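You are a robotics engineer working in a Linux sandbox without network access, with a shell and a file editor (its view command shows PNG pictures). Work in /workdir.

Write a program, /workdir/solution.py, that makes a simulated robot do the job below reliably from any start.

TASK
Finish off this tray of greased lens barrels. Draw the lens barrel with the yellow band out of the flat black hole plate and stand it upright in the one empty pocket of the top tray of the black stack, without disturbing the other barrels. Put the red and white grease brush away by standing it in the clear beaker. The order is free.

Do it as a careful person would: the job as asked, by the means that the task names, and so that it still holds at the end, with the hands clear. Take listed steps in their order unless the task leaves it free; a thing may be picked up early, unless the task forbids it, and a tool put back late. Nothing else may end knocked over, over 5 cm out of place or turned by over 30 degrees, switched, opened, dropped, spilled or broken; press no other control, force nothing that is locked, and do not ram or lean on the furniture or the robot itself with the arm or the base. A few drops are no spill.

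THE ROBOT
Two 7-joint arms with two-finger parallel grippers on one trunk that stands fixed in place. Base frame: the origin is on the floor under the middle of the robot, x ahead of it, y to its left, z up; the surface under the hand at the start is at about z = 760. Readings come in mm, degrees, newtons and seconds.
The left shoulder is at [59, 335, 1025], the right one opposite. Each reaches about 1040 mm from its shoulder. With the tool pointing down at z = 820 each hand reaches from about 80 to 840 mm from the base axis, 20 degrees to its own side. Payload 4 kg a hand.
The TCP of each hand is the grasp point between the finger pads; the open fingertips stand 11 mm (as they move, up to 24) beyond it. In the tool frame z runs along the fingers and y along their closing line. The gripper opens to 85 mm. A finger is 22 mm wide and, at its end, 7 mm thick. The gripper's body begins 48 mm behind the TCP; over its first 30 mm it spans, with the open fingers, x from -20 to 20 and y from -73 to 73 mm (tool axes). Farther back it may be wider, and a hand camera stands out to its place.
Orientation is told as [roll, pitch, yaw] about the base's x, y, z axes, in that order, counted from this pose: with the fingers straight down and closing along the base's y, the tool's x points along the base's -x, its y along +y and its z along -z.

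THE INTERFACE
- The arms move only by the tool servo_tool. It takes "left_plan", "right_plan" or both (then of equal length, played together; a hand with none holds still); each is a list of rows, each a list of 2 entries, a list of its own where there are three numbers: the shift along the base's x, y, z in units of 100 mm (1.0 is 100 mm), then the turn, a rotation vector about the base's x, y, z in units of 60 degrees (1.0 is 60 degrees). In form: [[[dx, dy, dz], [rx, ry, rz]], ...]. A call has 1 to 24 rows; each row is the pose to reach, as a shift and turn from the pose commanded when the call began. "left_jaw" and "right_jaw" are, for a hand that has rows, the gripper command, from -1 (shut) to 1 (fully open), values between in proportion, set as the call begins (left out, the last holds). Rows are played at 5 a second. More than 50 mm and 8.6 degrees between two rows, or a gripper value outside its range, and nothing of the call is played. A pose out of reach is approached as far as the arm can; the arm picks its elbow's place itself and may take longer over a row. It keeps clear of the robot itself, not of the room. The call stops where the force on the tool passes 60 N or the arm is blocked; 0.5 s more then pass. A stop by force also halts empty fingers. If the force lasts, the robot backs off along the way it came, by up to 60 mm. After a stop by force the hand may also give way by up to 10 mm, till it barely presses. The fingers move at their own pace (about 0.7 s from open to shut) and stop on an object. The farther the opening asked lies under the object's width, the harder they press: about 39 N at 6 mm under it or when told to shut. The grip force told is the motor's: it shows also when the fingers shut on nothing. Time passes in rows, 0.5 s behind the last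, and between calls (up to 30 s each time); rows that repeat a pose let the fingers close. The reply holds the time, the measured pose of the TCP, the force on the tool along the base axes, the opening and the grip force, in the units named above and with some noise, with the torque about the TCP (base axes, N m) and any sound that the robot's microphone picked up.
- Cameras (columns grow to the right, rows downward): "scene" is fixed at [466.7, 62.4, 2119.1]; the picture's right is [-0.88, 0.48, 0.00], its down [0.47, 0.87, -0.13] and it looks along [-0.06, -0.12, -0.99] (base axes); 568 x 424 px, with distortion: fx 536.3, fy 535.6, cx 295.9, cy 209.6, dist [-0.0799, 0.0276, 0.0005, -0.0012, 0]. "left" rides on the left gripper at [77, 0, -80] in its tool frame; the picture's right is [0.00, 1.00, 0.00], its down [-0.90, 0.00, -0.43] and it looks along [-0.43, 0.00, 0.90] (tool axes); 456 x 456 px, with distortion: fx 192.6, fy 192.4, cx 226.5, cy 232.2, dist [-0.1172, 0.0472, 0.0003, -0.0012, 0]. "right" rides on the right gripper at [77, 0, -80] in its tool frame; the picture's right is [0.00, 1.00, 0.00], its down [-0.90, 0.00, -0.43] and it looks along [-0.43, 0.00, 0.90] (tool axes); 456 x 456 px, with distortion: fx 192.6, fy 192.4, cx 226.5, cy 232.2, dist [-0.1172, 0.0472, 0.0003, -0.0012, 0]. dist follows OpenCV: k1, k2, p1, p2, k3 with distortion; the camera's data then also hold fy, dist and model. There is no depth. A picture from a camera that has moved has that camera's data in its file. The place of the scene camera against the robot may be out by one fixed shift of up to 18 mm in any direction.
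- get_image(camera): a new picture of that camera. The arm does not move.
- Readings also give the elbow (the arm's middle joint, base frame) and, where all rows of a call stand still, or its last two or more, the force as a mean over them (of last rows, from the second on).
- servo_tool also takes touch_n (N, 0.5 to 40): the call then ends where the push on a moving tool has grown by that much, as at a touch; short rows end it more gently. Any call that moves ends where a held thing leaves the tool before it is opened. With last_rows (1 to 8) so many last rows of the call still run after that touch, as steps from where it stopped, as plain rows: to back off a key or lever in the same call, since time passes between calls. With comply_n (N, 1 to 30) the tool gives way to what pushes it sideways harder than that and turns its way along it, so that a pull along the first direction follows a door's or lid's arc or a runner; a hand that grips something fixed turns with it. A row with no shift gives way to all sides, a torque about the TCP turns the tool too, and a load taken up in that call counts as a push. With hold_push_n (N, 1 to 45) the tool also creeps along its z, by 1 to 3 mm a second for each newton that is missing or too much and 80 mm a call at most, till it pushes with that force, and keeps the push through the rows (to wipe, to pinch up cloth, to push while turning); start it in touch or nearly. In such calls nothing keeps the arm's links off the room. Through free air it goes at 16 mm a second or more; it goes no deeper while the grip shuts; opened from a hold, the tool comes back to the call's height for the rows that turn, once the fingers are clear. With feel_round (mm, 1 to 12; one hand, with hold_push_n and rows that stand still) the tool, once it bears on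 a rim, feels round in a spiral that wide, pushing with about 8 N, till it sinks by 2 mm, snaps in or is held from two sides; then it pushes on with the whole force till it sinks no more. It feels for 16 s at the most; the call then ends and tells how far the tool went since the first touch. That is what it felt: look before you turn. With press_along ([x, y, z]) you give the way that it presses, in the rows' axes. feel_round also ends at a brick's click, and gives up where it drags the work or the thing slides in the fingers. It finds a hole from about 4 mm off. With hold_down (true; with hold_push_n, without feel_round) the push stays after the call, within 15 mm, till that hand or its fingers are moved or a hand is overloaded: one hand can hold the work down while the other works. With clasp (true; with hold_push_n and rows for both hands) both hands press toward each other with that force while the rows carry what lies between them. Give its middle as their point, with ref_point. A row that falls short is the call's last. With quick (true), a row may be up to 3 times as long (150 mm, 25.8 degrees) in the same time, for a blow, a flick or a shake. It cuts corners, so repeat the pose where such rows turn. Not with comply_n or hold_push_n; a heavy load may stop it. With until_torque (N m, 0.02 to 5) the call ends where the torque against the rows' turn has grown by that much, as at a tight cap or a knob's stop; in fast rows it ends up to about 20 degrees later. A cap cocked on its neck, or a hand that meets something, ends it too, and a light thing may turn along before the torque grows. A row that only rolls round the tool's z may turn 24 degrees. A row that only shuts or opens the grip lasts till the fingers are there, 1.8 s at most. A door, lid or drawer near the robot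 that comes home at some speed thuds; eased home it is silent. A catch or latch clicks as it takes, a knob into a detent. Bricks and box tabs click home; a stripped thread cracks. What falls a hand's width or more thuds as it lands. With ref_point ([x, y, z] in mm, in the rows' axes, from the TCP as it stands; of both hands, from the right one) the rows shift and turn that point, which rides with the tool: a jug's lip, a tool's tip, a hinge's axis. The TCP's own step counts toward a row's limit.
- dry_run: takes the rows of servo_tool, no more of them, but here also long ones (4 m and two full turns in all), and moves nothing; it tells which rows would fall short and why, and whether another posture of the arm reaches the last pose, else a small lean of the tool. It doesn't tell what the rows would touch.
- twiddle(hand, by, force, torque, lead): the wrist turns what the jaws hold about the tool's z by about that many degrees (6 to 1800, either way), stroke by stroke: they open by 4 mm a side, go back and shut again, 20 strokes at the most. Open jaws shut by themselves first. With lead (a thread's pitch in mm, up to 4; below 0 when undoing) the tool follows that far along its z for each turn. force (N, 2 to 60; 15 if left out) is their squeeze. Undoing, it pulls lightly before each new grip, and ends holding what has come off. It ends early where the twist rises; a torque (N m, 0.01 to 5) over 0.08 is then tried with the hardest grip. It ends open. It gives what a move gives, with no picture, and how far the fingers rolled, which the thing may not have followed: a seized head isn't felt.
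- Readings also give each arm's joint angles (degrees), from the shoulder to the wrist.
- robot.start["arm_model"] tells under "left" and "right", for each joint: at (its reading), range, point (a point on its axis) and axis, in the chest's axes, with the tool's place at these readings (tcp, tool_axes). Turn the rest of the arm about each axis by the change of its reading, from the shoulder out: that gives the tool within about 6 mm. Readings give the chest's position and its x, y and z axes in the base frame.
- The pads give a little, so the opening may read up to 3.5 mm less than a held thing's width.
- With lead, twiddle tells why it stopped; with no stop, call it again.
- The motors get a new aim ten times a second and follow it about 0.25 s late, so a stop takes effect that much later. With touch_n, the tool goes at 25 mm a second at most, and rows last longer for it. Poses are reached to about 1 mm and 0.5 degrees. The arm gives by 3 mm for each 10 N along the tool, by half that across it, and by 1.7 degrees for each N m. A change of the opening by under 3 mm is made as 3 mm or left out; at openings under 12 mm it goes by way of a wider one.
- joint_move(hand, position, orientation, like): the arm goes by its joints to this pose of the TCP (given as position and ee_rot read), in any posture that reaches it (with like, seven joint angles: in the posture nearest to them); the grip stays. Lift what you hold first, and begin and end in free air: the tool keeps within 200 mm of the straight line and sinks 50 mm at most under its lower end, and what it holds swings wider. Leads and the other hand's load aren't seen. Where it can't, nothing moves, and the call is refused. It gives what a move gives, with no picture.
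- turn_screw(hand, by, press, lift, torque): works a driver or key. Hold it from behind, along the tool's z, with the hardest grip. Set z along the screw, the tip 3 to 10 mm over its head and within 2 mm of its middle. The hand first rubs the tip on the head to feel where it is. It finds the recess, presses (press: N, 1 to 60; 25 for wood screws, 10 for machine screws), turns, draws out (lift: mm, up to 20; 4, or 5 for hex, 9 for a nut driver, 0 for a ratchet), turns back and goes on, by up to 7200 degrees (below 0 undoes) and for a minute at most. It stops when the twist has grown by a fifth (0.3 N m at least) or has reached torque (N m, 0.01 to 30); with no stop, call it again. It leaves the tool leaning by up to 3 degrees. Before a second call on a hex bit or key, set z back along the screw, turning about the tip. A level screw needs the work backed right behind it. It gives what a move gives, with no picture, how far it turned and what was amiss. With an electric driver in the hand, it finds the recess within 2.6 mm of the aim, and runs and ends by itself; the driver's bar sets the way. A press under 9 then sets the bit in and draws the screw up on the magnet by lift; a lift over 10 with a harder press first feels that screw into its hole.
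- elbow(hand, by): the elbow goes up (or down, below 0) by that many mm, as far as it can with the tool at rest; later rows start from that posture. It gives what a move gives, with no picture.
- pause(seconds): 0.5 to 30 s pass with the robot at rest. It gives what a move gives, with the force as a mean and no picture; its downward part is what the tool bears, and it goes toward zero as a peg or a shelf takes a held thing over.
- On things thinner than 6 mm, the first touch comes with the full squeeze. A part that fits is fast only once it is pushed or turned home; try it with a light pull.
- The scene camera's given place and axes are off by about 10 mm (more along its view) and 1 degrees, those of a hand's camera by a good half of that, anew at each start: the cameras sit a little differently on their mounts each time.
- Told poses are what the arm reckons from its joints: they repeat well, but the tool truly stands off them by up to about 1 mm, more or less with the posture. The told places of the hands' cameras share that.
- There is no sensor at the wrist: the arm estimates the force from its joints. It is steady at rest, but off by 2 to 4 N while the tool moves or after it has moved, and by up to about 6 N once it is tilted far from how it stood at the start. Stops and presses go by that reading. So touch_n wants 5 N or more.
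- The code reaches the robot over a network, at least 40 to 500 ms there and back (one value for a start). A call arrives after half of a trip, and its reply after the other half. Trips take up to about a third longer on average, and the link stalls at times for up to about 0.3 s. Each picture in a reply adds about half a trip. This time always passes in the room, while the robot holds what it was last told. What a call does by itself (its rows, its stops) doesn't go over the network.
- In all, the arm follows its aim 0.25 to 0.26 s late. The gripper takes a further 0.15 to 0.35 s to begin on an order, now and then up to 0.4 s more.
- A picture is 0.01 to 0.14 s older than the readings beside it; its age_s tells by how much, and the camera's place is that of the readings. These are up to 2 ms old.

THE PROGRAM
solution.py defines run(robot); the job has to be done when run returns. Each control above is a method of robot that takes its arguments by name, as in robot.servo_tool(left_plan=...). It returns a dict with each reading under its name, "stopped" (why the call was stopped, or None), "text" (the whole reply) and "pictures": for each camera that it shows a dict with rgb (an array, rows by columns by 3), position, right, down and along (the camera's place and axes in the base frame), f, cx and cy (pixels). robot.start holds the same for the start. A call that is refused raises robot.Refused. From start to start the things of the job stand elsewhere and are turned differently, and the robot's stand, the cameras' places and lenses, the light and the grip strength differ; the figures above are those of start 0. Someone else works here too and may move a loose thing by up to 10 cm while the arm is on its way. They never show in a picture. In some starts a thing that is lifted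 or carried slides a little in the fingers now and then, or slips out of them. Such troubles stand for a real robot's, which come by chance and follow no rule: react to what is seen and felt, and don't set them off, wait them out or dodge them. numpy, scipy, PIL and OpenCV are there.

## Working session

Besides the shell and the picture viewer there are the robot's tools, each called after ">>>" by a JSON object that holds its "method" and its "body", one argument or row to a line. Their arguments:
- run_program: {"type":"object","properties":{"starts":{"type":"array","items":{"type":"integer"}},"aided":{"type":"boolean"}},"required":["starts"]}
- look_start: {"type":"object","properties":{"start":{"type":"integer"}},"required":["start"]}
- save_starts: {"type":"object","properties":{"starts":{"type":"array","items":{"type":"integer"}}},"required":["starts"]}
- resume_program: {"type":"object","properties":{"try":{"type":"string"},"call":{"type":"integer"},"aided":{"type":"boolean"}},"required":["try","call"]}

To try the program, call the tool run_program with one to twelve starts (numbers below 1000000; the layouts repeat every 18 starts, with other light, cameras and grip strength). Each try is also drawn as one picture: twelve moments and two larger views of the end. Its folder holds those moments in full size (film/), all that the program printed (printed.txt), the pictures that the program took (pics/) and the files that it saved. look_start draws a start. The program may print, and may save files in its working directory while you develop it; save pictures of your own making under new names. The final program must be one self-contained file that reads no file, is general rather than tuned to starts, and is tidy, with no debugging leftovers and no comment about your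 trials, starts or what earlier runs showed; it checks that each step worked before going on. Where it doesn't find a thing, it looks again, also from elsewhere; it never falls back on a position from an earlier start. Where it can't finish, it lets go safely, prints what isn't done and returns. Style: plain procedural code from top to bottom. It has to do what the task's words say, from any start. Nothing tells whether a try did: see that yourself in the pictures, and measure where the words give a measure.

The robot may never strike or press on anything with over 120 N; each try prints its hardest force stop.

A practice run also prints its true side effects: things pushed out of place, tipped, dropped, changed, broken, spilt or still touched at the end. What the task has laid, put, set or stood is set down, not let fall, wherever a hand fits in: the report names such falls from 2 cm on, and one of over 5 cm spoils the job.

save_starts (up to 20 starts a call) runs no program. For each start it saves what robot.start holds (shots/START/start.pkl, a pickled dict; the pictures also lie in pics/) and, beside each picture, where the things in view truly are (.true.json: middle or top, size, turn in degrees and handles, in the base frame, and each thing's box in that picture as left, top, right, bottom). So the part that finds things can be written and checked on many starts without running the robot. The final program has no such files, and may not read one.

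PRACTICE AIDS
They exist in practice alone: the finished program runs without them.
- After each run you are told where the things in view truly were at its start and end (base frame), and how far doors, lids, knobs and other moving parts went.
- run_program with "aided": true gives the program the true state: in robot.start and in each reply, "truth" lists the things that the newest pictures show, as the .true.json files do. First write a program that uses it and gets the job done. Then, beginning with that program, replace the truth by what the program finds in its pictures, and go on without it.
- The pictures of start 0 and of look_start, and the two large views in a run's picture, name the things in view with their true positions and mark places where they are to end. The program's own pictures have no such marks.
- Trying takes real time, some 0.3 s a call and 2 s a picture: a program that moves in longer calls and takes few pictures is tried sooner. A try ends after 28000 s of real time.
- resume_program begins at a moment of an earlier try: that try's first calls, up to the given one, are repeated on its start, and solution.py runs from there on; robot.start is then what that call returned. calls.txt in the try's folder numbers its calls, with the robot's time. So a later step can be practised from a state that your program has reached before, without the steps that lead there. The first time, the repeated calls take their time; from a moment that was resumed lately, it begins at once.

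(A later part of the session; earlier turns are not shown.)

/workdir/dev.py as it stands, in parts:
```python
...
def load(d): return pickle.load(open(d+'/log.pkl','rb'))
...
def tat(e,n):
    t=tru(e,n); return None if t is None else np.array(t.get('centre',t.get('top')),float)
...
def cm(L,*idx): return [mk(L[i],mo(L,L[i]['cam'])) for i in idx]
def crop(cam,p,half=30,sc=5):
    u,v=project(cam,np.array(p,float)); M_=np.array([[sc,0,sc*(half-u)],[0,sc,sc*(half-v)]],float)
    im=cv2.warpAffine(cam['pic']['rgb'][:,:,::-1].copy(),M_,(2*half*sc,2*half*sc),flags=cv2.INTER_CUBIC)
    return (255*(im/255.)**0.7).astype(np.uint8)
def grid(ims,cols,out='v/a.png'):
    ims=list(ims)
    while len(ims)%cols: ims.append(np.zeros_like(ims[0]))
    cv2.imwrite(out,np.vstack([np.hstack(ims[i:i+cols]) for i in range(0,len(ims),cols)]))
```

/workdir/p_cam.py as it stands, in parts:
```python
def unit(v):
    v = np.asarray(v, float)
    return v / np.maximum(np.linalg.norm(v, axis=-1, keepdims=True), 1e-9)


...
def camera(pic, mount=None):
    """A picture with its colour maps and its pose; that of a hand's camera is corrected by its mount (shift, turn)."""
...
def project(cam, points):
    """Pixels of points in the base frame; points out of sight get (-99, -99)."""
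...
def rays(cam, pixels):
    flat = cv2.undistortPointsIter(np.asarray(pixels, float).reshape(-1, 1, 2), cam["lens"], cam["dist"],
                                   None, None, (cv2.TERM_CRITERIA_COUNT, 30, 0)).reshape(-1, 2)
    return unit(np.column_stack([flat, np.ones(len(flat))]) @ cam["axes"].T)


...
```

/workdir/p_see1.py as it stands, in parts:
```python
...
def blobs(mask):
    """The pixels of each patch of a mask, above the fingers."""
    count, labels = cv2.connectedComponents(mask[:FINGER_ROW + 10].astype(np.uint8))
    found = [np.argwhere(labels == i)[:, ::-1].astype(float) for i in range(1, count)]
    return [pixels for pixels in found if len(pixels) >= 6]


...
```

```bash
cd /workdir && cat p_job1.py p_job2.py
```

```text
# ---------------------------------------------------------------- Room for the hand

MAP_CELLS, MAP_CELL = 1200, 2.0
OPENING = 40.0

# The hand at that opening as boxes in the tool frame: x from, x to, half width, z from, z to.
HAND_BOXES = [(-11, 11, 29, -14, 24), (-20, 20, 45, -28, -14), (-20, 20, 58, -42, -28), (-20, 20, 70, -100, -42),
              (-42, 42, 42, -240, -100), (-58, -30, 25, -125, -85), (20, 98, 16, -120, -80)]
HAND_POINTS = np.array([point for x0, x1, half, z0, z1 in HAND_BOXES for point in product(
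    *[np.linspace(a, b, int((b - a) / 12) + 2) for a, b in [(x0, x1), (-half, half), (z0, z1)]])])


def map_cells(points):
    return np.clip(np.round(points[..., :2] / MAP_CELL) + MAP_CELLS // 2, 0, MAP_CELLS - 1).astype(np.int32)


def height_map(tops, radius, tray=None):
    """How high things stand, seen from above and with a margin: round ones with these tops, and the stack."""
    heights = np.zeros((MAP_CELLS, MAP_CELLS), np.float32)
    if tray:
        middle, size, angle = cv2.minAreaRect(map_cells(np.vstack([tray["tops"], tray["pocket"]])))
        corners = cv2.boxPoints((middle, np.add(size, 2 * STACK_BORDER / MAP_CELL), angle))
        cv2.fillConvexPoly(heights, corners.round().astype(np.int32), TRAY_TOP - 3)
        tops = np.vstack([tops, tray["tops"]])
    for top in sorted(tops, key=lambda top: top[2]):
        cv2.circle(heights, map_cells(top).tolist(), int((radius + 4) / MAP_CELL), top[2] + 4, -1)
    return heights.T


def is_clear(heights, hand, opening=OPENING):
    wider = np.sign(HAND_POINTS) * [0, (opening - OPENING) / 2, 0] * np.clip(1.2 + HAND_POINTS[:, 2:] / 83, 0, 1)
    points = hand[:3] + (HAND_POINTS + wider) @ attitude(*hand[3:]).T
    return (points[:, 2] > heights[tuple(map_cells(points).T)]).all()


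# ---------------------------------------------------------------- The barrel

BARREL_LIFT = 42.0
POCKET_SHIFTS = np.vstack([np.zeros(3), 2.1 * heading(np.arange(0, 360, 60)), 3.7 * heading(np.arange(30, 360, 60))])


def barrel_in_fingers(upright, past):
    """Where the barrel's middle belongs in the tool frame, given the hand's pitch at which it would stand upright.

    20 mm of its far end stay free, and the pads reach this far past its axis.
    """
    sin, cos = np.sin(np.radians(upright)), np.cos(np.radians(upright))
    way, sin, cos = -np.sign(sin * cos), abs(sin), abs(cos)
    return (np.array([way * sin, 0, cos]) * (11 * sin + 24 * cos + 2)
            + np.array([-way * cos, 0, sin]) * (11 * cos + 24 * sin - past))


def side_grips(centre, seen_axis):
    """Grips across the barrel, each with where it can bring it and a cost that is low for the most useful.

    A barrel that has fallen over is turned upright in steps by way of the mat. Lean is how it is set down there
    (0 upright, 90 lying, 180 on its lens); None stands for the pocket. The fingers close along a standing
    barrel's tilt, which squares it.
    """
    standing = is_standing(seen_axis)
    axis = UP * np.sign(seen_axis[2]) if standing else seen_axis
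    yaws = np.arange(15, 300, 15) if standing else (bearing(axis) + np.array([30, 210])) % 360 - 30
    for yaw, pitch, past in product(yaws, [0, *range(-45, 66, 10)], (10.5, 5.0)):
        x, _, z = axis @ attitude(yaw, pitch)
        upright = np.degrees(np.arctan2(x, -z))
        held = barrel_in_fingers(upright, past)
        tilt_left = max(abs(seen_axis @ heading(yaw)) - 0.25, 0) * standing
        for rank, lean in [(0, None), (1, 0), (2, 90), (2, -90), (3, 180)]:
            last = (upright - (lean or 0) + 180) % 360 - 180
            if abs(last) < 36 or (lean is not None and -46 < last < 66):
                effort = abs(yaw - 45) / 10 + ((pitch - 10 * (rank > 0)) ** 2 + (last - 10 * (rank > 0)) ** 2) / 40
                yield {"cost": 1000 * rank + 400 * tilt_left - 6 * past + effort, "take": hand_for(centre, held, yaw, pitch),
                       "axis": axis, "held": held, "opening": OPENING, "lean": lean, "pitch": last}


def clearing_grips(centre, seen_axis):
    """Wide grips that take a barrel however it lies against a wall, good only for setting it down in the open."""
    depth, lean = (25, 0) if is_standing(seen_axis) else (19, 90)
    for yaw, pitch, aside in product(np.arange(-15, 300, 7.5), (-5, -15, -25), (0, 3.5, 6.5, 9.5)):
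        held, askew = np.array([-aside, 0, depth]), abs(seen_axis @ heading(yaw + 90))
        yield {"cost": 4000 + 6 * aside - pitch + 60 * askew, "take": hand_for(centre, held, yaw, pitch),
               "axis": seen_axis, "held": held, "opening": OPENING + min(30 * askew, 16), "lean": lean, "pitch": pitch}


def way_across(start, goal, height):
    """The way to carry the barrel: back along the fingers, across at this height and down to just over the goal."""
    back = backed(start, BARREL_LIFT - 4)
    return [back, *over_the_top(back, raised(goal, BARREL_LIFT), height)]


def setting_pose(grip):
    return hand_for(grip["place"], grip["held"], grip["yaw"], grip["pitch"])


def plan_setting(arm, grip, places, heights, way_in):
    """The grip with the first place and yaw that give room and reach, and a height to carry at; None if there is none."""
    start = way_in[-1]
    yaws = sorted(range(30, 151, 15), key=lambda yaw: abs(yaw - (start[3] if grip["lean"] is None else 90)))
    pitches = [grip["pitch"]] + {None: [], 0: [0]}.get(grip["lean"], [-35, 55])
    free = (dict(grip, place=place, yaw=yaw) for place, yaw in product(places, yaws)
            if all(is_clear(heights, hand_for(place, grip["held"], yaw, pitch)) for pitch in pitches))
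    for setting in islice(free, 8):
        goal = setting_pose(setting)
        height = min(max(start[2], goal[2]) + BARREL_LIFT, CARRY_HEIGHT)
        if not all(is_clear(heights, hand) for hand in route(start, way_across(start, goal, height), 15, 8)):
            height = CARRY_HEIGHT
        if can_reach(arm, *way_in, *way_across(start, goal, height), goal, raised_to(backed(goal, BARREL_LIFT), SAFE_HEIGHT)):
            return dict(setting, height=height)
    return None


def plan_barrel(arm, centre, axis, pocket, spots, heights):
    """The best grip for which both the taking and the setting down work out; None if there is none."""
    grips = sorted([*side_grips(centre, axis), *clearing_grips(centre, axis)], key=lambda grip: grip["cost"])
    free = (grip for grip in grips if all(is_clear(heights, backed(grip["take"], by), grip["opening"]) for by in (0, BARREL_LIFT)))
    for grip in islice(free, 120):
        way_in = [*over_the_top(arm["pose"], backed(grip["take"], BARREL_LIFT)), grip["take"]]
        if can_reach(arm, *way_in):
            places = [pocket] if grip["lean"] is None else spots + UP * (BARREL_HALF if grip["lean"] in (0, 180) else BARREL_RADIUS)
            setting = plan_setting(arm, grip, places, heights, way_in)
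            if setting:
                return setting
    return None


def take_barrel(arm, centre, grip):
    """Look at the barrel from close by and close the fingers on it; whether it is held."""
    if not travel(arm, backed(grip["take"], BARREL_LIFT), gap=grip["opening"]):
        return False
    cam = look(arm)
    seen = fit_barrel([cam], centre, grip["axis"], np.array([2, 2, 0]), 0)[0]
    if not shows_barrel([cam], seen, grip["axis"]) or np.linalg.norm(seen - centre) > 6:
        return False
    take = hand_for(seen, grip["held"], *grip["take"][3:5])
    move(arm, backed(take, 30), take, step=4, touch_n=8)
    if np.abs(arm["pose"] - take).max() > 5:
        return False
    set_gap(arm, 0)
    return arm["holds"] and 18 < arm["gap"] < grip["opening"] - 11


def bring_barrel(arm, grip):
    """Carry the barrel to just over its place; whether it is there and still held."""
    return move(arm, *way_across(arm["pose"], setting_pose(grip), grip["height"])) and arm["holds"]


def lower_barrel(arm, grip):
    """Set the barrel down by touch; if it lands on the pocket's rim, lift it and try beside that. Whether it is down."""
    for shift in POCKET_SHIFTS[:None if grip["lean"] is None else 1]:
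        goal = setting_pose(dict(grip, place=grip["place"] + shift))
        move(arm, raised(goal, 21), raised(goal, -2.5), step=4, touch_n=6)
        if not arm["holds"]:
            return False
        if arm["pose"][2] - goal[2] < 7:
            set_gap(arm, arm["gap"] + 10)
            move(arm, backed(arm["pose"], BARREL_LIFT))
            return True
        move(arm, raised(arm["pose"], 12))
    return False


def carry_barrel(arm, grip, spots, heights):
    """Take the held barrel to its place, or if it won't go into the pocket, to the mat; whether it got to its place."""
    if grip["lean"] is not None:
        return bring_barrel(arm, grip) and lower_barrel(arm, grip)
    if bring_barrel(arm, grip) and measure_ring([look(arm)], POCKET, grip["place"])[1] > 0.4 and lower_barrel(arm, grip):
        return True
    aside = arm["holds"] and plan_setting(arm, dict(grip, lean=0), spots + UP * BARREL_HALF, heights, [arm["pose"]])
    if aside and bring_barrel(arm, aside):
        lower_barrel(arm, aside)
    return False


def seat_barrel(arm):
    """Get the banded barrel into the empty pocket; gives what went wrong, or None."""
    near, tray = WORK_SPOTS["left"], None
    cams = calibrate(arm, near)
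    others, mat = find_rings(cams, MAT_LENS, 0.55), bare_mat(cams, near)[0]
    tray_spot = at_height(np.percentile(mat, [2, 98], axis=0).mean(0) if len(mat) else near, TRAY_TOP)
    for attempts_left in range(ATTEMPTS, -1, -1):
        barrel, cams = search(arm, find_barrel, near, cams)
        if barrel is None:
            return "it was not found"
        centre, axis = barrel
        from_pocket = apart(centre, tray["pocket"]) if tray else np.inf
        if from_pocket < 20 and axis[2] > 0.85 and centre[2] < TRAY_TOP + 4:
            return None
        if not attempts_left:
            return "every attempt failed"
        if from_pocket > 40:
            tray = search(arm, find_tray, tray_spot)[0]
        if tray is None:
            return "the empty pocket was not found"
        tray_spot = tray["tops"].mean(0)
        others = np.vstack([others, find_rings(cams, MAT_LENS, 0.55)])
        others = others[apart(others, centre) > 18]
        spots, heights = bare_spots(cams, centre, arm["shoulder"]), height_map(others, BARREL_RADIUS, tray)
        grip = plan_barrel(arm, centre, axis, tray["pocket"], spots, heights)
        if grip is None:
            return "the hand has no room to take it"
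        near, cams = centre, None
        if take_barrel(arm, centre, grip):
            near = grip["place"] if carry_barrel(arm, grip, spots, heights) else at_height(arm["pose"], MAT)
        let_go(arm)
# ---------------------------------------------------------------- The brush

BRUSH_OPEN, BRUSH_FREE, BRUSH_LIFT, MOST_TILT = 20.0, 40.0, 120.0, 45.0

# Ways to hold the brush. Along: how far from the handle's tip. Tilt: how far the fingers point to the camera's side,
# which gives more reach. Facing: the camera is toward the bristles (1) or toward the handle's tip (-1).
# The direct ones bring it into the beaker; the others only fetch it from where it has fallen.
BRUSH_STYLES = [{"along": along, "tilt": tilt, "facing": 1, "direct": True}
                for along, tilt in [(122, 0), (145, 0), (122, 15), (175, 0)]]
BRUSH_STYLES += [{"along": along, "tilt": tilt, "facing": facing, "direct": False}
                 for tilt, along, facing in product((0, 22, 45, 68), (105, 70, 145, 35, 175, 16), (1, -1))]


def stands_in(beaker, brush):
    foot = brush_foot(brush) + BRUSH_LENGTH * brush[1] * (brush[1][2] < 0)
    return abs(brush[1][2]) > 0.7 and foot[2] < BEAKER_FLOOR + 15 and apart(foot, beaker) < BEAKER_RADIUS + 3


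def in_tool_frame(hand, brush):
    axes = attitude(*hand[3:])
    return (brush[0] - hand[:3]) @ axes, brush[1] @ axes


def brush_hand(brush, style, depth):
    """The hand's pose across the brush, with the brush this far ahead of the grasp point."""
    ahead = style["facing"] * brush[1]
    yaw, pitch = (bearing(ahead) + 140) % 360 - 320, np.degrees(np.arcsin(ahead[2])) + style["tilt"]
    return hand_for(brush_foot(brush) + style["along"] * brush[1], np.array([0, 0, depth]), yaw, pitch)


def way_into(arm, beaker, held):
    """The hand's poses with the brush's foot over the beaker, halfway down in it, and on the near side of its floor.

    The brush goes in nearly upright and ends leaning away from the arm, about as it will stand.
    """
    outward, tilt = bearing(beaker - arm["shoulder"]), np.degrees(np.arctan2(held[1][2], held[1][0]))
    return [hand_for(at_height(beaker, z) - nearer * heading(outward), brush_foot(held), outward - 170, min(slope + tilt, 80))
            for z, nearer, slope in [(BEAKER_RIM + 22, 8, 80), (BEAKER_RIM - 45, 12, 80), (BEAKER_FLOOR, 22, 64)]]


def way_toward(arm, start, hover):
    """The way to carry the brush: up, in to where the wrist turns freely, and on to where the beaker comes in sight."""
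    lifted = raised(start, BRUSH_LIFT)
    inner = raised_to(lifted, hover[2])
    inner[:3] -= heading(bearing(start[:3] - arm["shoulder"])) * max(apart(start, arm["shoulder"]) - 540, 0)
    return [lifted, inner, pose(hover[:3] + 170 * heading(hover[3] - 10), hover[3] + 20, 32)]


def way_back(start, first, style):
    """The way to carry the brush to just over where it first lay, which is free and in easy reach."""
    goal = brush_hand((first[0], style["facing"] * first[1]), dict(style, tilt=min(style["tilt"], MOST_TILT)), 20)
    return [raised(start, BRUSH_LIFT), raised(goal, 200), raised(goal, 25)]


def free_styles(arm, brush, first, beaker, heights):
    """The ways to hold the brush for which the hand has room, and reach all the way."""
    for style in BRUSH_STYLES:
        way_in = [brush_hand(brush, style, depth) for depth in (150, 105, 60, 18)]
        take = way_in[-1]
        hover, _, seat = way_into(arm, beaker, in_tool_frame(take, brush))
        way_on = [*way_toward(arm, take, hover), hover, seat] if style["direct"] else way_back(take, first, style)
        room = min(style["tilt"], take[4]) <= MOST_TILT and all(is_clear(heights, hand, BRUSH_OPEN) for hand in way_in)
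        if room and can_reach(arm, *over_the_top(arm["pose"], way_in[0]), take, *way_on):
            yield style


def take_brush(arm, brush, style):
    """Look at the brush from close by and close the fingers on it; where it is in the tool frame, or None."""
    for depth in (150, 60):
        hand = brush_hand(brush, style, depth)
        if not (travel(arm, hand, gap=BRUSH_OPEN) if depth > 100 else move(arm, hand)):
            return None
        cam = look(arm)
        if in_sight(cam, project(cam, brush[0])):
            seen = fit_brush([cam], *brush, np.array([2, 2, 0]), np.array([0.02, 0.02, 0]))[:2]
            if not shows_brush(cam, *seen) or apart(seen[0], brush[0]) > 8:
                return None
            brush = seen
    deepest = brush_hand(brush, style, 14)
    move(arm, brush_hand(brush, style, 52), deepest, step=3, touch_n=6)
    if np.linalg.norm((arm["pose"] - deepest)[:3]) > 12 + style["tilt"] / 6:
        return None
    move(arm, raised(arm["pose"], 0.6))
    set_gap(arm, 0)
    return in_tool_frame(arm["pose"], brush) if arm["holds"] and arm["gap"] < 13 else None


def carry_brush(arm, beaker, held):
    """Carry the brush toward the beaker; whether it is still held and the beaker is still in its place."""
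    if not move(arm, *way_toward(arm, arm["pose"], way_into(arm, beaker, held)[0])) or not arm["holds"]:
        return False
    return measure_ring([look(arm)], RIM, beaker)[1] > 0.33


def lower_brush(arm, beaker, held):
    """Bring the brush over the beaker, set its foot on the floor by touch and let go; whether that worked."""
    hover, inside, seat = way_into(arm, beaker, held)
    if move(arm, hover, raised(hover, -20), inside, raised(seat, 12)):
        move(arm, raised(seat, -6), step=3, touch_n=5)
    if not arm["holds"] or np.linalg.norm((arm["pose"] - seat)[:3]) > 10:
        return False
    set_gap(arm, BRUSH_FREE)
    move(arm, backed(arm["pose"], 80))
    return True


def stand_brush(arm):
    """Get the brush into the beaker; gives what went wrong, or None."""
    near, first, last_seen, misses = WORK_SPOTS["right"], None, np.zeros(3), 0
    rims = find_rings([camera(arm["robot"].get_image(camera="scene")["pictures"]["scene"])], RIM, 0.4, 700)
    beaker = rims[0] if len(rims) else near
    cams = calibrate(arm, near)
    for attempts_left in range(ATTEMPTS, -1, -1):
        brush, cams = search(arm, find_brush, near, cams)
        if brush is None:
            return "it was not found"
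        heights = height_map(find_rings(cams, MAT_LENS, 0.55), BARREL_RADIUS)
        beaker = search(arm, find_beaker, beaker, cams if abs(brush[1][2]) > 0.7 else None)[0]
        if beaker is None:
            return "the beaker was not found"
        if stands_in(beaker, brush):
            return None
        if not attempts_left:
            return "every attempt failed"
        first, misses = first or brush, misses + 1 if apart(brush[0], last_seen) < 20 else 0
        heights = np.maximum(heights, height_map([beaker], BEAKER_RADIUS + 2))
        park(arm)
        styles = list(islice(free_styles(arm, brush, first, beaker, heights), misses // 2 + 1))
        if not styles:
            return "it lies where the hand can't take it"
        style, last_seen, cams = styles[-1], brush[0], None
        held = take_brush(arm, brush, style)
        if held is None:
            near = brush[0]
        elif style["direct"] and carry_brush(arm, beaker, held) and lower_brush(arm, beaker, held):
            near = beaker + 30 * UP
        else:
            if arm["holds"]:
                move(arm, *way_back(arm["pose"], first, style))
            near = at_height(arm["pose"], TABLE)
        let_go(arm)
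        park(arm)


# ---------------------------------------------------------------- The job

def run(robot):
    left, right = new_arm(robot, "left"), new_arm(robot, "right")
    park(right)
    park(left)
    for task, arm, undone in [(seat_barrel, left, "the barrel with the yellow band is not in the tray"),
                              (stand_brush, right, "the brush is not in the beaker")]:
        try:
            trouble = task(arm)
        except robot.Refused as refusal:
            trouble = f"the robot refused a call ({refusal})"
            let_go(arm)
        if trouble:
            print(f"Not done: {undone}; {trouble}.")
        park(arm)
```

```bash
cd /workdir && cat devwrap.py inj.py t_thr.py t_thr2.py t_fb.py; cat dev.py | head -80
```

```text
# ================= dev only =================
import pickle as _pk, time as _time, traceback as _tb, json as _json
np.set_printoptions(precision=1, suppress=True, linewidth=220)
_L, _T, _ST, _TXT = [], {}, {}, []
_MAIN = ['sample lens barrel', 'front right pocket', 'grease brush', 'beaker']
_CTX = []
def _log(*a): _TXT.append('%6.1f ' % _ST.get('time_s', 0) + ' '.join(str(x) for x in a))
def _at(n):
    t = _T.get(n); return np.full(3, np.nan) if t is None else np.array(t.get('centre', t.get('top')), float)
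def _take(r):
    for x in r.get('truth') or []:
        old = _T.get(x['name']); c = x.get('centre', x.get('top'))
        if x['name'] in _MAIN and (not old or np.linalg.norm(np.subtract(c, old.get('centre', old.get('top')))) > 1.5 or old.get('tilt') != x.get('tilt')):
            _log('      T', x['name'], c, x.get('yaw'), x.get('tilt'))
        _T[x['name']] = x
class _Proxy:
    def __init__(s, robot):
        s.r, s.start, s.Refused = robot, robot.start, robot.Refused
        _ST.update({k: v for k, v in robot.start.items() if k not in ('pictures', 'truth', 'arm_model')}); _take(robot.start)
    def servo_tool(s, **k):
        h = 'left' if 'left_plan' in k else 'right'
        r = _inject(s, h, k) or s.r.servo_tool(**k)
        _ST.update({a: v for a, v in r.items() if a not in ('pictures', 'truth', 'arm_model')})
        ex = [l[:110] for l in r['text'].split('\n') if 'reach' in l or 'heard' in l or 'short' in l]
        _log('  ', h[0], len(k[h + '_plan']), np.array(r[h + '_position']), np.array(r[h + '_ee_rot']), 'gap', r[h + '_finger_gap'], r[h + '_grasp_force'], 'F', np.array(r[h + '_wrist_force']), np.array(r[h + '_joint angles']).round().astype(int), (r['stopped'] or '')[:90], ex or '')
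        if r['stopped'] and 'as much as was asked' not in r['stopped']: print('%.0f' % r['time_s'], _CTX[-1:], r['stopped'][:80])
        if 'out of reach' in r['text'] and _CTX[-1:] != ['seat_barrel']: print('%.0f' % r['time_s'], _CTX[-1:], h, 'short')
        if 'feel_round' in k: _log('   FEEL', [l for l in r['text'].split('\n') if 'felt' in l or 'touch' in l or 'sank' in l]); print('%.0f feel' % r['time_s'], r[h + '_position'])
        if _CTX[-1:] == ['lower_barrel'] and 'touch_n' in k: _ST['pokes'] = _ST.get('pokes', 0) + 1
        _take(r); return r
    def get_image(s, camera):
        r = s.r.get_image(camera=camera); _take(r)
        tag = _CTX[-1] if _CTX else ''
        _L.append(dict(tag=tag, cam=camera, pic=r['pictures'][camera], truth=r.get('truth'), state=dict(_ST)))
        _log('   pic', len(_L) - 1, camera, tag); return r
    def joint_move(s, **k):
        h = k['hand']
        try: r = s.r.joint_move(**k)
        except s.Refused as e: print('joint_move refused', str(e)[:150]); raise
        _ST.update({a: v for a, v in r.items() if a not in ('pictures', 'truth', 'arm_model')})
        _log('  J', h[0], np.array(r[h + '_position']), np.array(r[h + '_ee_rot']), np.array(r[h + '_joint angles']).round().astype(int), r['stopped'] or '')
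        _take(r); return r
    def dry_run(s, **k):
        r = s.r.dry_run(**k)
        if 'every row' not in r['text']: _log('   dry', r['text'][:160].replace('\n', ' '))
        return r
def _short(v):
    if isinstance(v, dict): return {k: _short(x) for k, x in v.items() if k != 'robot'} if 'pic' not in v else 'cam'
    if isinstance(v, (list, tuple)): return [_short(x) for x in v][:8]
    if isinstance(v, np.ndarray): return v.round(2).tolist() if v.size < 8 else 'array%s' % (v.shape,)
    return round(float(v), 2) if isinstance(v, (float, np.floating)) else v
def _trace(name, ctx):
    f = globals()[name]
    def g(*a, **k):
        if ctx: _CTX.append(name); _log('>', name)
        t = _time.process_time()
        try: v = f(*a, **k)
        finally:
            if ctx: _CTX.pop()
        if name == 'calibrate': _log('  mount', a[0]['mount'].round(2).tolist()); _ST['mount_' + a[0]['hand']] = a[0]['mount']
        else: _log(' =', name, a[1][:2] if name in ('measure_ring', 'find_rings') else '', _short(v), 'cpu %.2f' % (_time.process_time() - t))
        return v
    globals()[name] = g
for _n in ['calibrate', 'take_barrel', 'carry_barrel', 'lower_barrel', 'take_brush', 'carry_brush', 'lower_brush', 'let_go', 'seat_barrel', 'stand_brush']: _trace(_n, True)
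for _n in ['find_barrel', 'find_brush', 'find_tray', 'find_beaker', 'plan_barrel', 'measure_ring', 'find_rings']: _trace(_n, False)
def _trace_in(name):
    f = globals()[name]
    def g(*a, **k):
        import sys
        v = f(*a, **k)
        if sys._getframe(1).f_code.co_name.startswith(('take_', 'carry_')): _log(' =', name, _short(v))
        return v
    globals()[name] = g
for _n in ['fit_barrel', 'fit_brush', 'shows_barrel', 'shows_brush']: _trace_in(_n)
def _inject(s, h, k): return None
_run = run
def run(robot):
    try: _run(_Proxy(robot))
    except Exception: print(_tb.format_exc()[-900:])
    open('log.txt', 'w').write('\n'.join(_TXT) + '\n'); _pk.dump(_L, open('log.pkl', 'wb'))
    n = lambda s: sum(('> ' + s) in l for l in _TXT)
    print('t %.0f pics %d takes %d/%d pokes %d' % (_ST['time_s'], len(_L), n('take_barrel'), n('take_brush'), _ST.get('pokes', 0)))

# ---- dev: emulated mishaps
import os as _os
_RNG = np.random.default_rng(int.from_bytes(_os.urandom(4), 'little'))
_N = {'b': 0, 'r': 0}
if ONLY == 'barrel': stand_brush = lambda *a: None
if ONLY == 'brush': seat_barrel = lambda *a: None
if OFFSET:
    _ft = find_tray
    def find_tray(cams):
        t = _ft(cams)
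        if t and not _N.get('off'):
            off = _RNG.uniform(*OFFSET) * heading(_RNG.uniform(0, 360)); t['pocket'] = t['pocket'] + off; print('offset', off[:2]); _N['off'] = 1
        return t
def _inject(s, h, k):
    ctx = _CTX[-1] if _CTX else ''
    key = 'b' if h == 'left' else 'r'
    if ctx not in {'b': ['carry_barrel'] + ['lower_barrel'] * AGAIN, 'r': ['lower_brush'] if AGAIN == 2 else ['carry_brush'] + ['lower_brush'] * AGAIN}[key] or _ST[h + '_grasp_force'] < 5 or _ST[h + '_finger_gap'] < 4: return None
    rows = k[h + '_plan']
    if _N[key] >= DROPS[key] or len(rows) < 4 or _RNG.random() > DROP_P: return None
    _N[key] += 1
    n = len(rows) - 1
    i = int(np.clip(_RNG.uniform(*DROP_AT) * n, 1, n - 1))
    A = np.array(rows)
    s.r.servo_tool(**{h + '_plan': A[:i].tolist()})
    R0 = Rotation.from_rotvec(A[i - 1, 1] * 60, degrees=True)
    rest = [[(r[0] - A[i - 1, 0]).tolist(), ((Rotation.from_rotvec(r[1] * 60, degrees=True) * R0.inv()).as_rotvec(degrees=True) / 60).tolist()] for r in A[i:i + 3]]
    if key == 'b' and DROP_TILT:
        t = _RNG.uniform(0.6, 1) * DROP_TILT * heading(_RNG.uniform(0, 360)); m = int(np.linalg.norm(t) / 8) + 1
        s.r.servo_tool(**{h + '_plan': [[[0, 0, 0], (t * (j + 1) / m / 60).tolist()] for j in range(m)]})
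        rest = [[r[0], [0, 0, 0]] for r in rest]
    r = s.r.servo_tool(**{h + '_plan': rest, h + '_jaw': (_ST[h + '_finger_gap'] + 10) / 42.5 - 1})
    r = s.r.servo_tool(**{h + '_plan': [[[0, 0, 0], [0, 0, 0]]], h + '_jaw': -1}); _take(r)
    name = 'sample lens barrel' if key == 'b' else 'grease brush'
    _log('   DROP', i, n)
    print('%.0f drop at' % r['time_s'], np.array(r[h + '_position']).round(), '->', _at(name), _T[name].get('yaw'), _T[name].get('tilt'))
    r['stopped'] = 'emulated: the held thing left the tool'
    return r
_pb = plan_barrel
def plan_barrel(arm, centre, axis, *a):
    g = _pb(arm, centre, axis, *a); n = 'sample lens barrel'
    print('%.0f' % _ST['time_s'], 'true', _at(n), _T[n].get('tilt'), 'err', (centre - _at(n)).round(), 'tilt %.0f' % np.degrees(np.arccos(axis[2])), g and (g['take'][3:5].round().tolist(), g['lean'], round(g['pitch']), g['place'].round().tolist(), g['yaw'], g['opening'], round(g['height'])))
    return g
_tkb = take_brush
def take_brush(arm, brush, style):
    n = 'grease brush'; v = _tkb(arm, brush, style)
    print('%.0f' % _ST['time_s'], 'brush', brush[0].round(), '%.0f %.0f' % (bearing(brush[1]), np.degrees(np.arcsin(brush[1][2]))), list(style.values()), v and v[0].round())
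    return v
from dev import *
S=[s for s in pickle.load(open('sets.pkl','rb')) if s['kind']=='find_barrel'][int(sys.argv[1])::2]
last=None; out=[]
axes=np.vstack([UP,-UP,heading(np.arange(0,360,30))])
for s in S:
    if s['run']!=last: L=load(s['run']); last=s['run']
    cams=[camera(L[i]['pic'],s['mount']) for i in s['idx']]
    p,yaw,tilt=s['true']; tilt=float(tilt) if tilt!='None' else 0
    cand=[]
    for seeing,br in band_sights(cams):
        cs=barrel_middles(seeing,br,axes)
        for k in {0,1,*np.argsort(-barrel_score(seeing,cs,axes))[:3]}:
            ce,ax,sc=fit_barrel(seeing,cs[k],axes[k],3.5,0.2)
            if shows_barrel(seeing,ce,ax): cand.append((sc,len(seeing),ce,ax,barrel_match(seeing,ce[None],ax[None])))
    out.append((s['run'],s['idx'],p,tilt,sum(bool(in_sight(c,project(c,p))) for c in cams),cand))
pickle.dump(out,open('thr%s.pkl'%sys.argv[1],'wb'))
import pickle,numpy as np
np.set_printoptions(precision=2,suppress=True,linewidth=200)
O=pickle.load(open('thr0.pkl','rb'))+pickle.load(open('thr1.pkl','rb')); T=[];F=[]
for run,idx,p,tilt,vis,cand in O:
    t=[c for c in cand if np.linalg.norm(c[2]-p)<25]; f=[c for c in cand if np.linalg.norm(c[2]-p)>=25]
    if t: T.append((max(t,key=lambda c:c[0]*c[1]),run,idx,p,tilt))
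    elif vis>=2: print('none',run,idx,p,tilt,vis)
    if f: F.append((max(f,key=lambda c:c[0]),run,idx))
print(len(O),len(T),len(F))
for c,run,idx,p,tilt in sorted(T,key=lambda x:x[0][0])[:10]: print('T %.2f'%c[0],c[1],run[5:],idx[0],(c[2]-p).round(),tilt,c[3][2].round(1),c[4][0][0])
for c,run,idx in sorted(F,key=lambda x:-x[0][0])[:8]: print('F %.2f'%c[0],c[1],run[5:],idx[0],c[2].round(),c[4][0][0])
from dev import *
np.set_printoptions(precision=2)
if len(sys.argv)>1: exec(open(sys.argv[1]).read())
S=[s for s in pickle.load(open('sets.pkl','rb')) if s['kind']=='find_barrel']
last=None; errs=[]
for s in S:
    if s['run']!=last: L=load(s['run']); last=s['run']
    cams=[camera(L[i]['pic'],s['mount']) for i in s['idx']]
    p,yaw,tilt=s['true']; tilt=float(tilt) if tilt!='None' else 0
    vis=sum(bool(in_sight(c,project(c,p))) for c in cams)
    f=find_barrel(cams)
    if f is None:
        if vis>=2: print(s['run'][5:],s['idx'],'NONE',p,tilt,'vis',vis,'dist %.0f'%np.linalg.norm(cams[0]['place']-p))
        continue
    e=f[0]-p; t=np.degrees(np.arccos(np.clip(f[1][2],-1,1))); errs.append(np.r_[e,t-tilt])
    if np.linalg.norm(e)>4 or abs(t-tilt)>15: print(s['run'][5:],s['idx'],p,tilt,'err',e.round(),'tilt %.0f'%t,'vis',vis)
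print(len(errs),np.median(np.abs(errs),0))
import pickle,glob,sys,time
for f in ['p_head','p_cam','p_cal','p_see1','p_see2','p_see3','p_move','p_job1','p_job2']: exec(open(f+'.py').read())
np.set_printoptions(precision=1,suppress=True,linewidth=200)
DOWN=np.diag([-1.,1,-1])
def load(d): return pickle.load(open(d+'/log.pkl','rb'))
def tru(e,n):
    t=[t for t in e['truth'] or [] if t['name']==n]
    return t[0] if t else None
def tat(e,n):
    t=tru(e,n); return None if t is None else np.array(t.get('centre',t.get('top')),float)
def mk(e,mount=None): return camera(e['pic'],np.zeros(6) if mount is None else mount)
def tool(e):
    st=e['state'];h=e['cam'];return np.array(st[h+'_position']),Rotation.from_euler('xyz',st[h+'_ee_rot'],degrees=True).as_matrix()@DOWN
def pick(L,cam,*tags): return [e for e in L if e['cam']==cam and e['tag'] in tags]
RUNS=sorted(glob.glob('runs/00[67]_*'))
try: M=pickle.load(open('mounts.pkl','rb'))
except Exception: M={}
def mo(L,h): return [e['state']['mount_'+h] for e in L if 'mount_'+h in e['state']][0]
def cm(L,*idx): return [mk(L[i],mo(L,L[i]['cam'])) for i in idx]
def crop(cam,p,half=30,sc=5):
    u,v=project(cam,np.array(p,float)); M_=np.array([[sc,0,sc*(half-u)],[0,sc,sc*(half-v)]],float)
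    im=cv2.warpAffine(cam['pic']['rgb'][:,:,::-1].copy(),M_,(2*half*sc,2*half*sc),flags=cv2.INTER_CUBIC)
    return (255*(im/255.)**0.7).astype(np.uint8)
def grid(ims,cols,out='v/a.png'):
    ims=list(ims)
    while len(ims)%cols: ims.append(np.zeros_like(ims[0]))
    cv2.imwrite(out,np.vstack([np.hstack(ims[i:i+cols]) for i in range(0,len(ims),cols)]))
```

```bash
cd /workdir && python3 t_thr2.py
```

```text
none runs/013_start9 [24, 25, 26, 27] [284. -67.  12.] 90.0 4
none runs/013_start9 [32, 33, 34, 35] [284. -67.  12.] 90.0 4
none runs/015_start10 [37, 38, 39] [749. 119. 784.] 90.0 2
none runs/033_start1201 [49, 50, 51, 52] [538. 117. 872.] 0.0 4
none runs/033_start1202 [17, 18, 19, 20] [491. 169. 790.] 180.0 4
none runs/013_start9 [28, 29, 30, 31] [284. -67.  12.] 90.0 4
none runs/013_start9 [42, 43, 44, 45] [284. -67.  12.] 90.0 2
none runs/015_start10 [23, 24, 25] [749. 119. 784.] 90.0 3
none runs/033_start1201 [31, 32, 33, 34] [450. -54. 790.] 0.0 4
224 200 22
T 0.31 3 033_start1202 21 [ 0.  1. -1.] 180.0 -1.0 [0.73 0.04 0.58 0.   0.31]
T 0.35 3 033_start1202 13 [ 0.  1. -1.] 180.0 -1.0 [0.44 0.08 0.53 0.   0.69]
T 0.38 3 017_start9 14 [-0. -0.  1.] 0.0 1.0 [0.64 0.49 0.36 0.55 0.  ]
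T 0.39 4 015_start2 18 [0. 2. 0.] 98.0 0.1 [0.69 0.37 0.56 0.11 0.38]
T 0.45 4 033_start1203 31 [-1.  1. -1.] 90.0 -0.1 [0.95 0.13 0.37 0.03 0.04]
T 0.46 3 015_start10 34 [ 0. -2. -2.] 90.0 -0.0 [0.92 0.08 0.33 0.   0.42]
T 0.48 4 033_start1210 22 [0. 0. 0.] 90.0 -0.0 [0.94 0.14 0.39 0.07 0.04]
T 0.48 3 031_start1106 13 [0. 0. 1.] 0.0 1.0 [0.62 0.44 0.32 0.65 0.  ]
T 0.48 3 033_start1203 22 [ 0. -1.  1.] 180.0 -1.0 [0.75 0.   0.42 0.   0.69]
T 0.48 3 015_start10 31 [ 0. -2. -1.] 90.0 -0.0 [0.91 0.09 0.35 0.   0.47]
F 0.73 2 033_start1210 31 [300. 192. 898.] [0.48 0.1  0.45 0.99 0.  ]
F 0.67 2 019_start11 15 [459. 629. 780.] [0.93 0.   0.45 0.   0.66]
F 0.65 2 031_start1103 14 [507. 635. 778.] [0.93 0.   0.43 0.   0.67]
F 0.32 2 013_start3 0 [430.  28. 885.] [0.35 0.24 0.28 0.78 0.  ]
F 0.30 2 022_start908 0 [432.  24. 889.] [0.39 0.29 0.26 0.72 0.  ]
F 0.28 2 030_start908 0 [433.  25. 889.] [0.41 0.29 0.26 0.7  0.  ]
F 0.27 2 011_start908 0 [432.  25. 889.] [0.41 0.29 0.26 0.69 0.  ]
F 0.25 2 033_start1207 0 [432.  29. 884.] [0.38 0.26 0.24 0.71 0.  ]
```

```bash
cd /workdir && cat > t_v1.py <<'E'
from dev import *
ims=[]
for run,idx,p in [('033_start1210',[31,32,33,34],(300,192,898)),('019_start11',[15,16,17,18],(459,629,780)),('031_start1103',[14,15,16,17],(507,635,778)),('033_start1201',[49,50,51,52],(538,117,872)),('033_start1202',[17,18,19,20],(491,169,790)),('033_start1201',[31,32,33,34],(450,-54,790))]:
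    L=load('runs/'+run)
    for i in idx:
        if L[i]['cam']!='left': ims.append(np.zeros((240,240,3),np.uint8)); continue
        c=cm(L,i)[0]; print(run,i,project(c,np.array(p,float)),L[i]['tag'],tat(L[i],'sample lens barrel')); ims.append(crop(c,p,30,4))
grid(ims,4)
E
python3 t_v1.py
```

```text
033_start1210 31 [254.8 308.1] seat_barrel [438. 120. 790.]
033_start1210 32 [337.2 257.7] seat_barrel [438. 120. 790.]
033_start1210 33 [352.5 252.3] seat_barrel [438. 120. 790.]
033_start1210 34 [382.7 158.1] seat_barrel [438. 120. 790.]
019_start11 15 [359.4 244. ] seat_barrel [538. 217. 872.]
019_start11 16 [255.  286.3] seat_barrel [538. 217. 872.]
019_start11 17 [160.3 421.4] seat_barrel [538. 217. 872.]
019_start11 18 [102.6 260.9] seat_barrel [538. 217. 872.]
031_start1103 14 [361.1 244.1] seat_barrel [588. 218. 872.]
031_start1103 15 [257.1 285.8] seat_barrel [588. 218. 872.]
031_start1103 16 [163.2 416. ] seat_barrel [588. 218. 872.]
031_start1103 17 [105.3 261.5] seat_barrel [588. 218. 872.]
033_start1201 49 [227.8 192.5] seat_barrel [538. 117. 872.]
033_start1201 50 [230.8 189.8] seat_barrel [538. 117. 872.]
033_start1201 51 [229.3 190. ] seat_barrel [538. 117. 872.]
033_start1201 52 [228.4 190.8] seat_barrel [538. 117. 872.]
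033_start1202 17 [347.5 126.3] seat_barrel [491. 169. 790.]
033_start1202 18 [270.  112.3] seat_barrel [491. 169. 790.]
033_start1202 19 [213.2  22.3] seat_barrel [491. 169. 790.]
033_start1202 20 [113.1 102.5] seat_barrel [491. 169. 790.]
033_start1201 31 [227.1 186. ] seat_barrel [450. -54. 790.]
033_start1201 32 [233.2 192.7] seat_barrel [450. -54. 790.]
033_start1201 33 [231.5 192.8] seat_barrel [450. -54. 790.]
033_start1201 34 [231.6 191.9] seat_barrel [450. -54. 790.]
```

View /workdir/v/a.png

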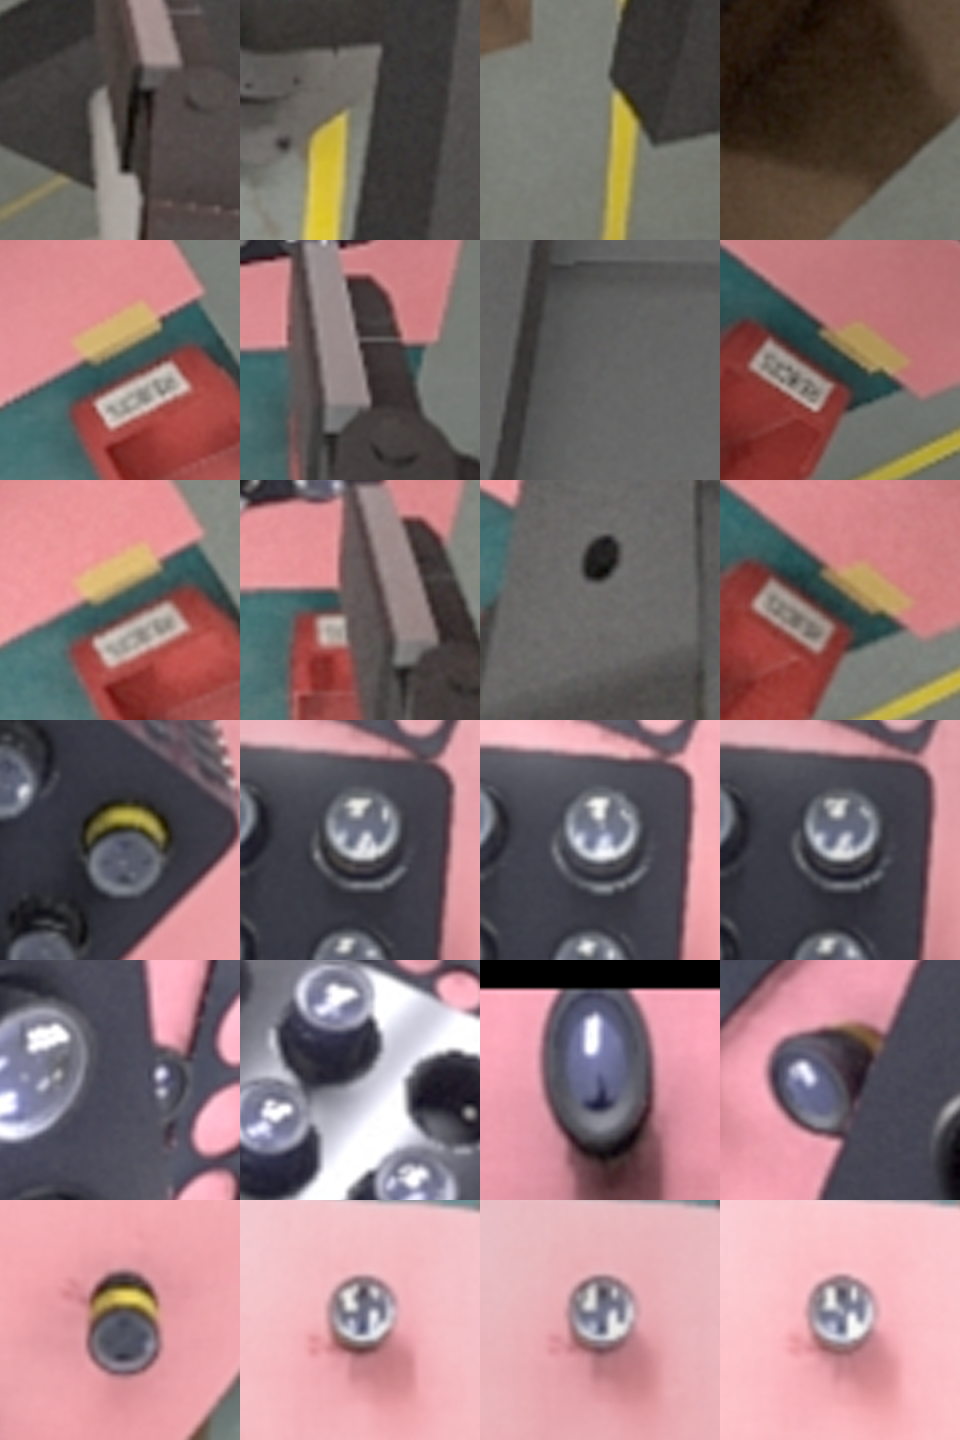

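```bash
cd /workdir && grep -n -B3 -A0 -E "pic (31|32|33|34|49|50|51|52) " runs/033_start1201/log.txt | cut -c1-260
```

```text
221- 144.7 > let_go
222- 144.7  = let_go  None cpu 0.00
223- 150.3    l 16 [462.9 -77.9 979.8] [  0.3 -14.9 119.7] gap 34.4 0.1 F [0.5 0.3 0.6] [  32   64  -72   35 -122 -116  173]  
224: 150.3    pic 31 left seat_barrel
225- 153.4    l 9 [458.3  41.  980.4] [ 0.2 24.5 90.3] gap 34.4 0.1 F [-1.1  0.5  0.1] [  -2   92 -142   97  -92 -117  175]  ['left hand out of reach, approached as far as the arm can: row 8 (row 8: joint 6, 7 at its end (1 is at the sho']
226: 153.4    pic 32 left seat_barrel
227- 154.7    l 9 [456.4  38.6 980.2] [ 0.3 23.8 89.8] gap 34.4 0.0 F [ 0.2  0.3 -0.1] [  -1   92 -141   96  -92 -118  175]  ['left hand out of reach, approached as far as the arm can: row 1 (row 1: joint 6, 7 at its end (1 is at the sho']
228: 154.7    pic 33 left seat_barrel
229- 155.9    l 13 [454.7  37.8 979.9] [-0.3 23.3 89.6] gap 34.4 0.1 F [ 0.2  1.  -0.2] [  -1   92 -141   97  -92 -118  175]  ['left hand out of reach, approached as far as the arm can: row 1 (row 1: joint 6, 7 at its end (1 is at the sho']
230: 155.9    pic 34 left seat_barrel
--
322- 200.9 > let_go
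323- 200.9  = let_go  None cpu 0.00
324- 202.9    l 5 [ 557.4  100.6 1047.1] [  0.  -13.6 140.1] gap 33.2 0.0 F [ 0.9 -0.4 -0.7] [  12   56  -63   36 -132 -118  175]  ['left hand out of reach, approached as far as the arm can: row 4 (row 4: joint 6, 7 at its end (1 is at the sho']
325: 202.9    pic 49 left seat_barrel
326- 205.9    l 9 [ 509.9  214.9 1032.4] [  0.   27.2 108.3] gap 33.2 0.0 F [-0.1  1.2 -0.1] [ -25   87 -146   96  -99 -118  175]  ['left hand out of reach, approached as far as the arm can: row 8 (row 8: joint 6, 7 at its end (1 is at the sho']
327: 205.9    pic 50 left seat_barrel
328- 207.2    l 9 [ 509.1  211.8 1032.5] [ -0.1  26.5 107.7] gap 33.2 0.1 F [-1.3  1.3 -0.6] [ -25   87 -145   96 -100 -118  175]  ['left hand out of reach, approached as far as the arm can: row 1 (row 1: joint 6, 7 at its end (1 is at the sho']
329: 207.2    pic 51 left seat_barrel
330- 208.5    l 13 [ 508.2  211.1 1032.3] [ -0.1  26.5 107.7] gap 33.2 0.0 F [-0.8  0.8 -0.4] [ -24   87 -145   96 -100 -118  175]  ['left hand out of reach, approached as far as the arm can: row 1 (row 1: joint 6, 7 at its end (1 is at the sho']
331: 208.5    pic 52 left seat_barrel
```

```bash
cd /workdir && cat > t_sz.py <<'E'
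from dev import *
O=pickle.load(open('thr0.pkl','rb'))+pickle.load(open('thr1.pkl','rb'))
S={(s['run'],tuple(s['idx'])):s for s in pickle.load(open('sets.pkl','rb')) if s['kind']=='find_barrel'}
last=None;T=[];F=[]
for run,idx,p,tilt,vis,cand in sorted(O,key=lambda o:o[0]):
    if not cand: continue
    if run!=last: L=load(run); last=run
    cams=[camera(L[i]['pic'],S[run,tuple(idx)]['mount']) for i in idx]
    def sizes(spot):
        out=[]
        for cam in cams:
            bd=cv2.dilate(cam["dark"], np.ones((7, 7))) > 0.15
            for px in blobs(cv2.blur(cam["yellow"], (2, 2)) > 0.5):
                if np.ptp(px, axis=0).max() < 48 and bd[tuple(px.T[::-1].astype(int))].mean() > 0.4:
                    r=rays(cam,px); m=unit(r.mean(0))
                    if np.linalg.norm(np.cross(spot-cam['place'],m))<18: out.append(2*np.linalg.norm(r-m,axis=1).max()*np.linalg.norm(spot-cam['place']))
        return out
    t=[c for c in cand if np.linalg.norm(c[2]-p)<25]; f=[c for c in cand if np.linalg.norm(c[2]-p)>=25]
    if t: c=max(t,key=lambda c:c[0]); T+=sizes(c[2]+7*c[3])
    if f: c=max(f,key=lambda c:c[0]); print(run[5:],idx[0],'%.2f'%c[0],c[1],c[2].round(),np.array(sizes(c[2]+7*c[3])))
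print(np.percentile(T,[0,5,50,90,95,99,100]))
E
python3 t_sz.py
```

```text
011_start908 0 0.27 2 [432.  25. 889.] [13.]
011_start908 32 0.22 2 [489. 152. 848.] [26.  25.8]
013_start3 0 0.32 2 [430.  28. 885.] [13.3]
013_start7 14 0.18 3 [523. 178. 817.] [23.  24.  23.8]
013_start9 14 -0.24 4 [483. -20. 816.] [23.8 23.5 23. ]
015_start10 14 0.02 3 [482. 126. 816.] [23.1 24.5 24.4]
015_start17 14 -0.14 4 [458. 170. 825.] [22.6 22.  21.1 19.4]
015_start2 18 0.00 4 [479.  23. 812.] [22.3 24.1  3.4 22.9]
017_start17 14 -0.02 3 [476. 175. 811.] [23.3 23.8 22.6]
019_start11 15 0.67 2 [459. 629. 780.] [51.4 55.5]
022_start908 0 0.30 2 [432.  24. 889.] [13.7]
030_start908 0 0.28 2 [433.  25. 889.] [13.3]
031_start1103 14 0.65 2 [507. 635. 778.] [50.7 56.7]
033_start1201 13 0.11 4 [436. -37. 810.] [24.4 25.1 23.3 24.2]
033_start1206 22 0.16 2 [310. -26. 879.] [57.9 15.2]
033_start1206 40 0.15 2 [310. -24. 880.] [55.8 14.6]
033_start1206 58 0.18 2 [311. -24. 880.] [63.  14.6]
033_start1206 49 0.09 2 [302.  35. 872.] [52.3 15.8]
033_start1207 13 0.08 4 [489.  44. 811.] [24.5 26.  25.6 25.8]
033_start1207 0 0.25 2 [432.  29. 884.] [14.6]
033_start1210 13 -0.05 4 [575.  12. 810.] [25.8 25.8 25.5 24.8]
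033_start1210 31 0.73 2 [300. 192. 898.] [12.1 21. ]
[ 3.6 13.8 24.5 26.9 27.5 28.3 29.5]
```

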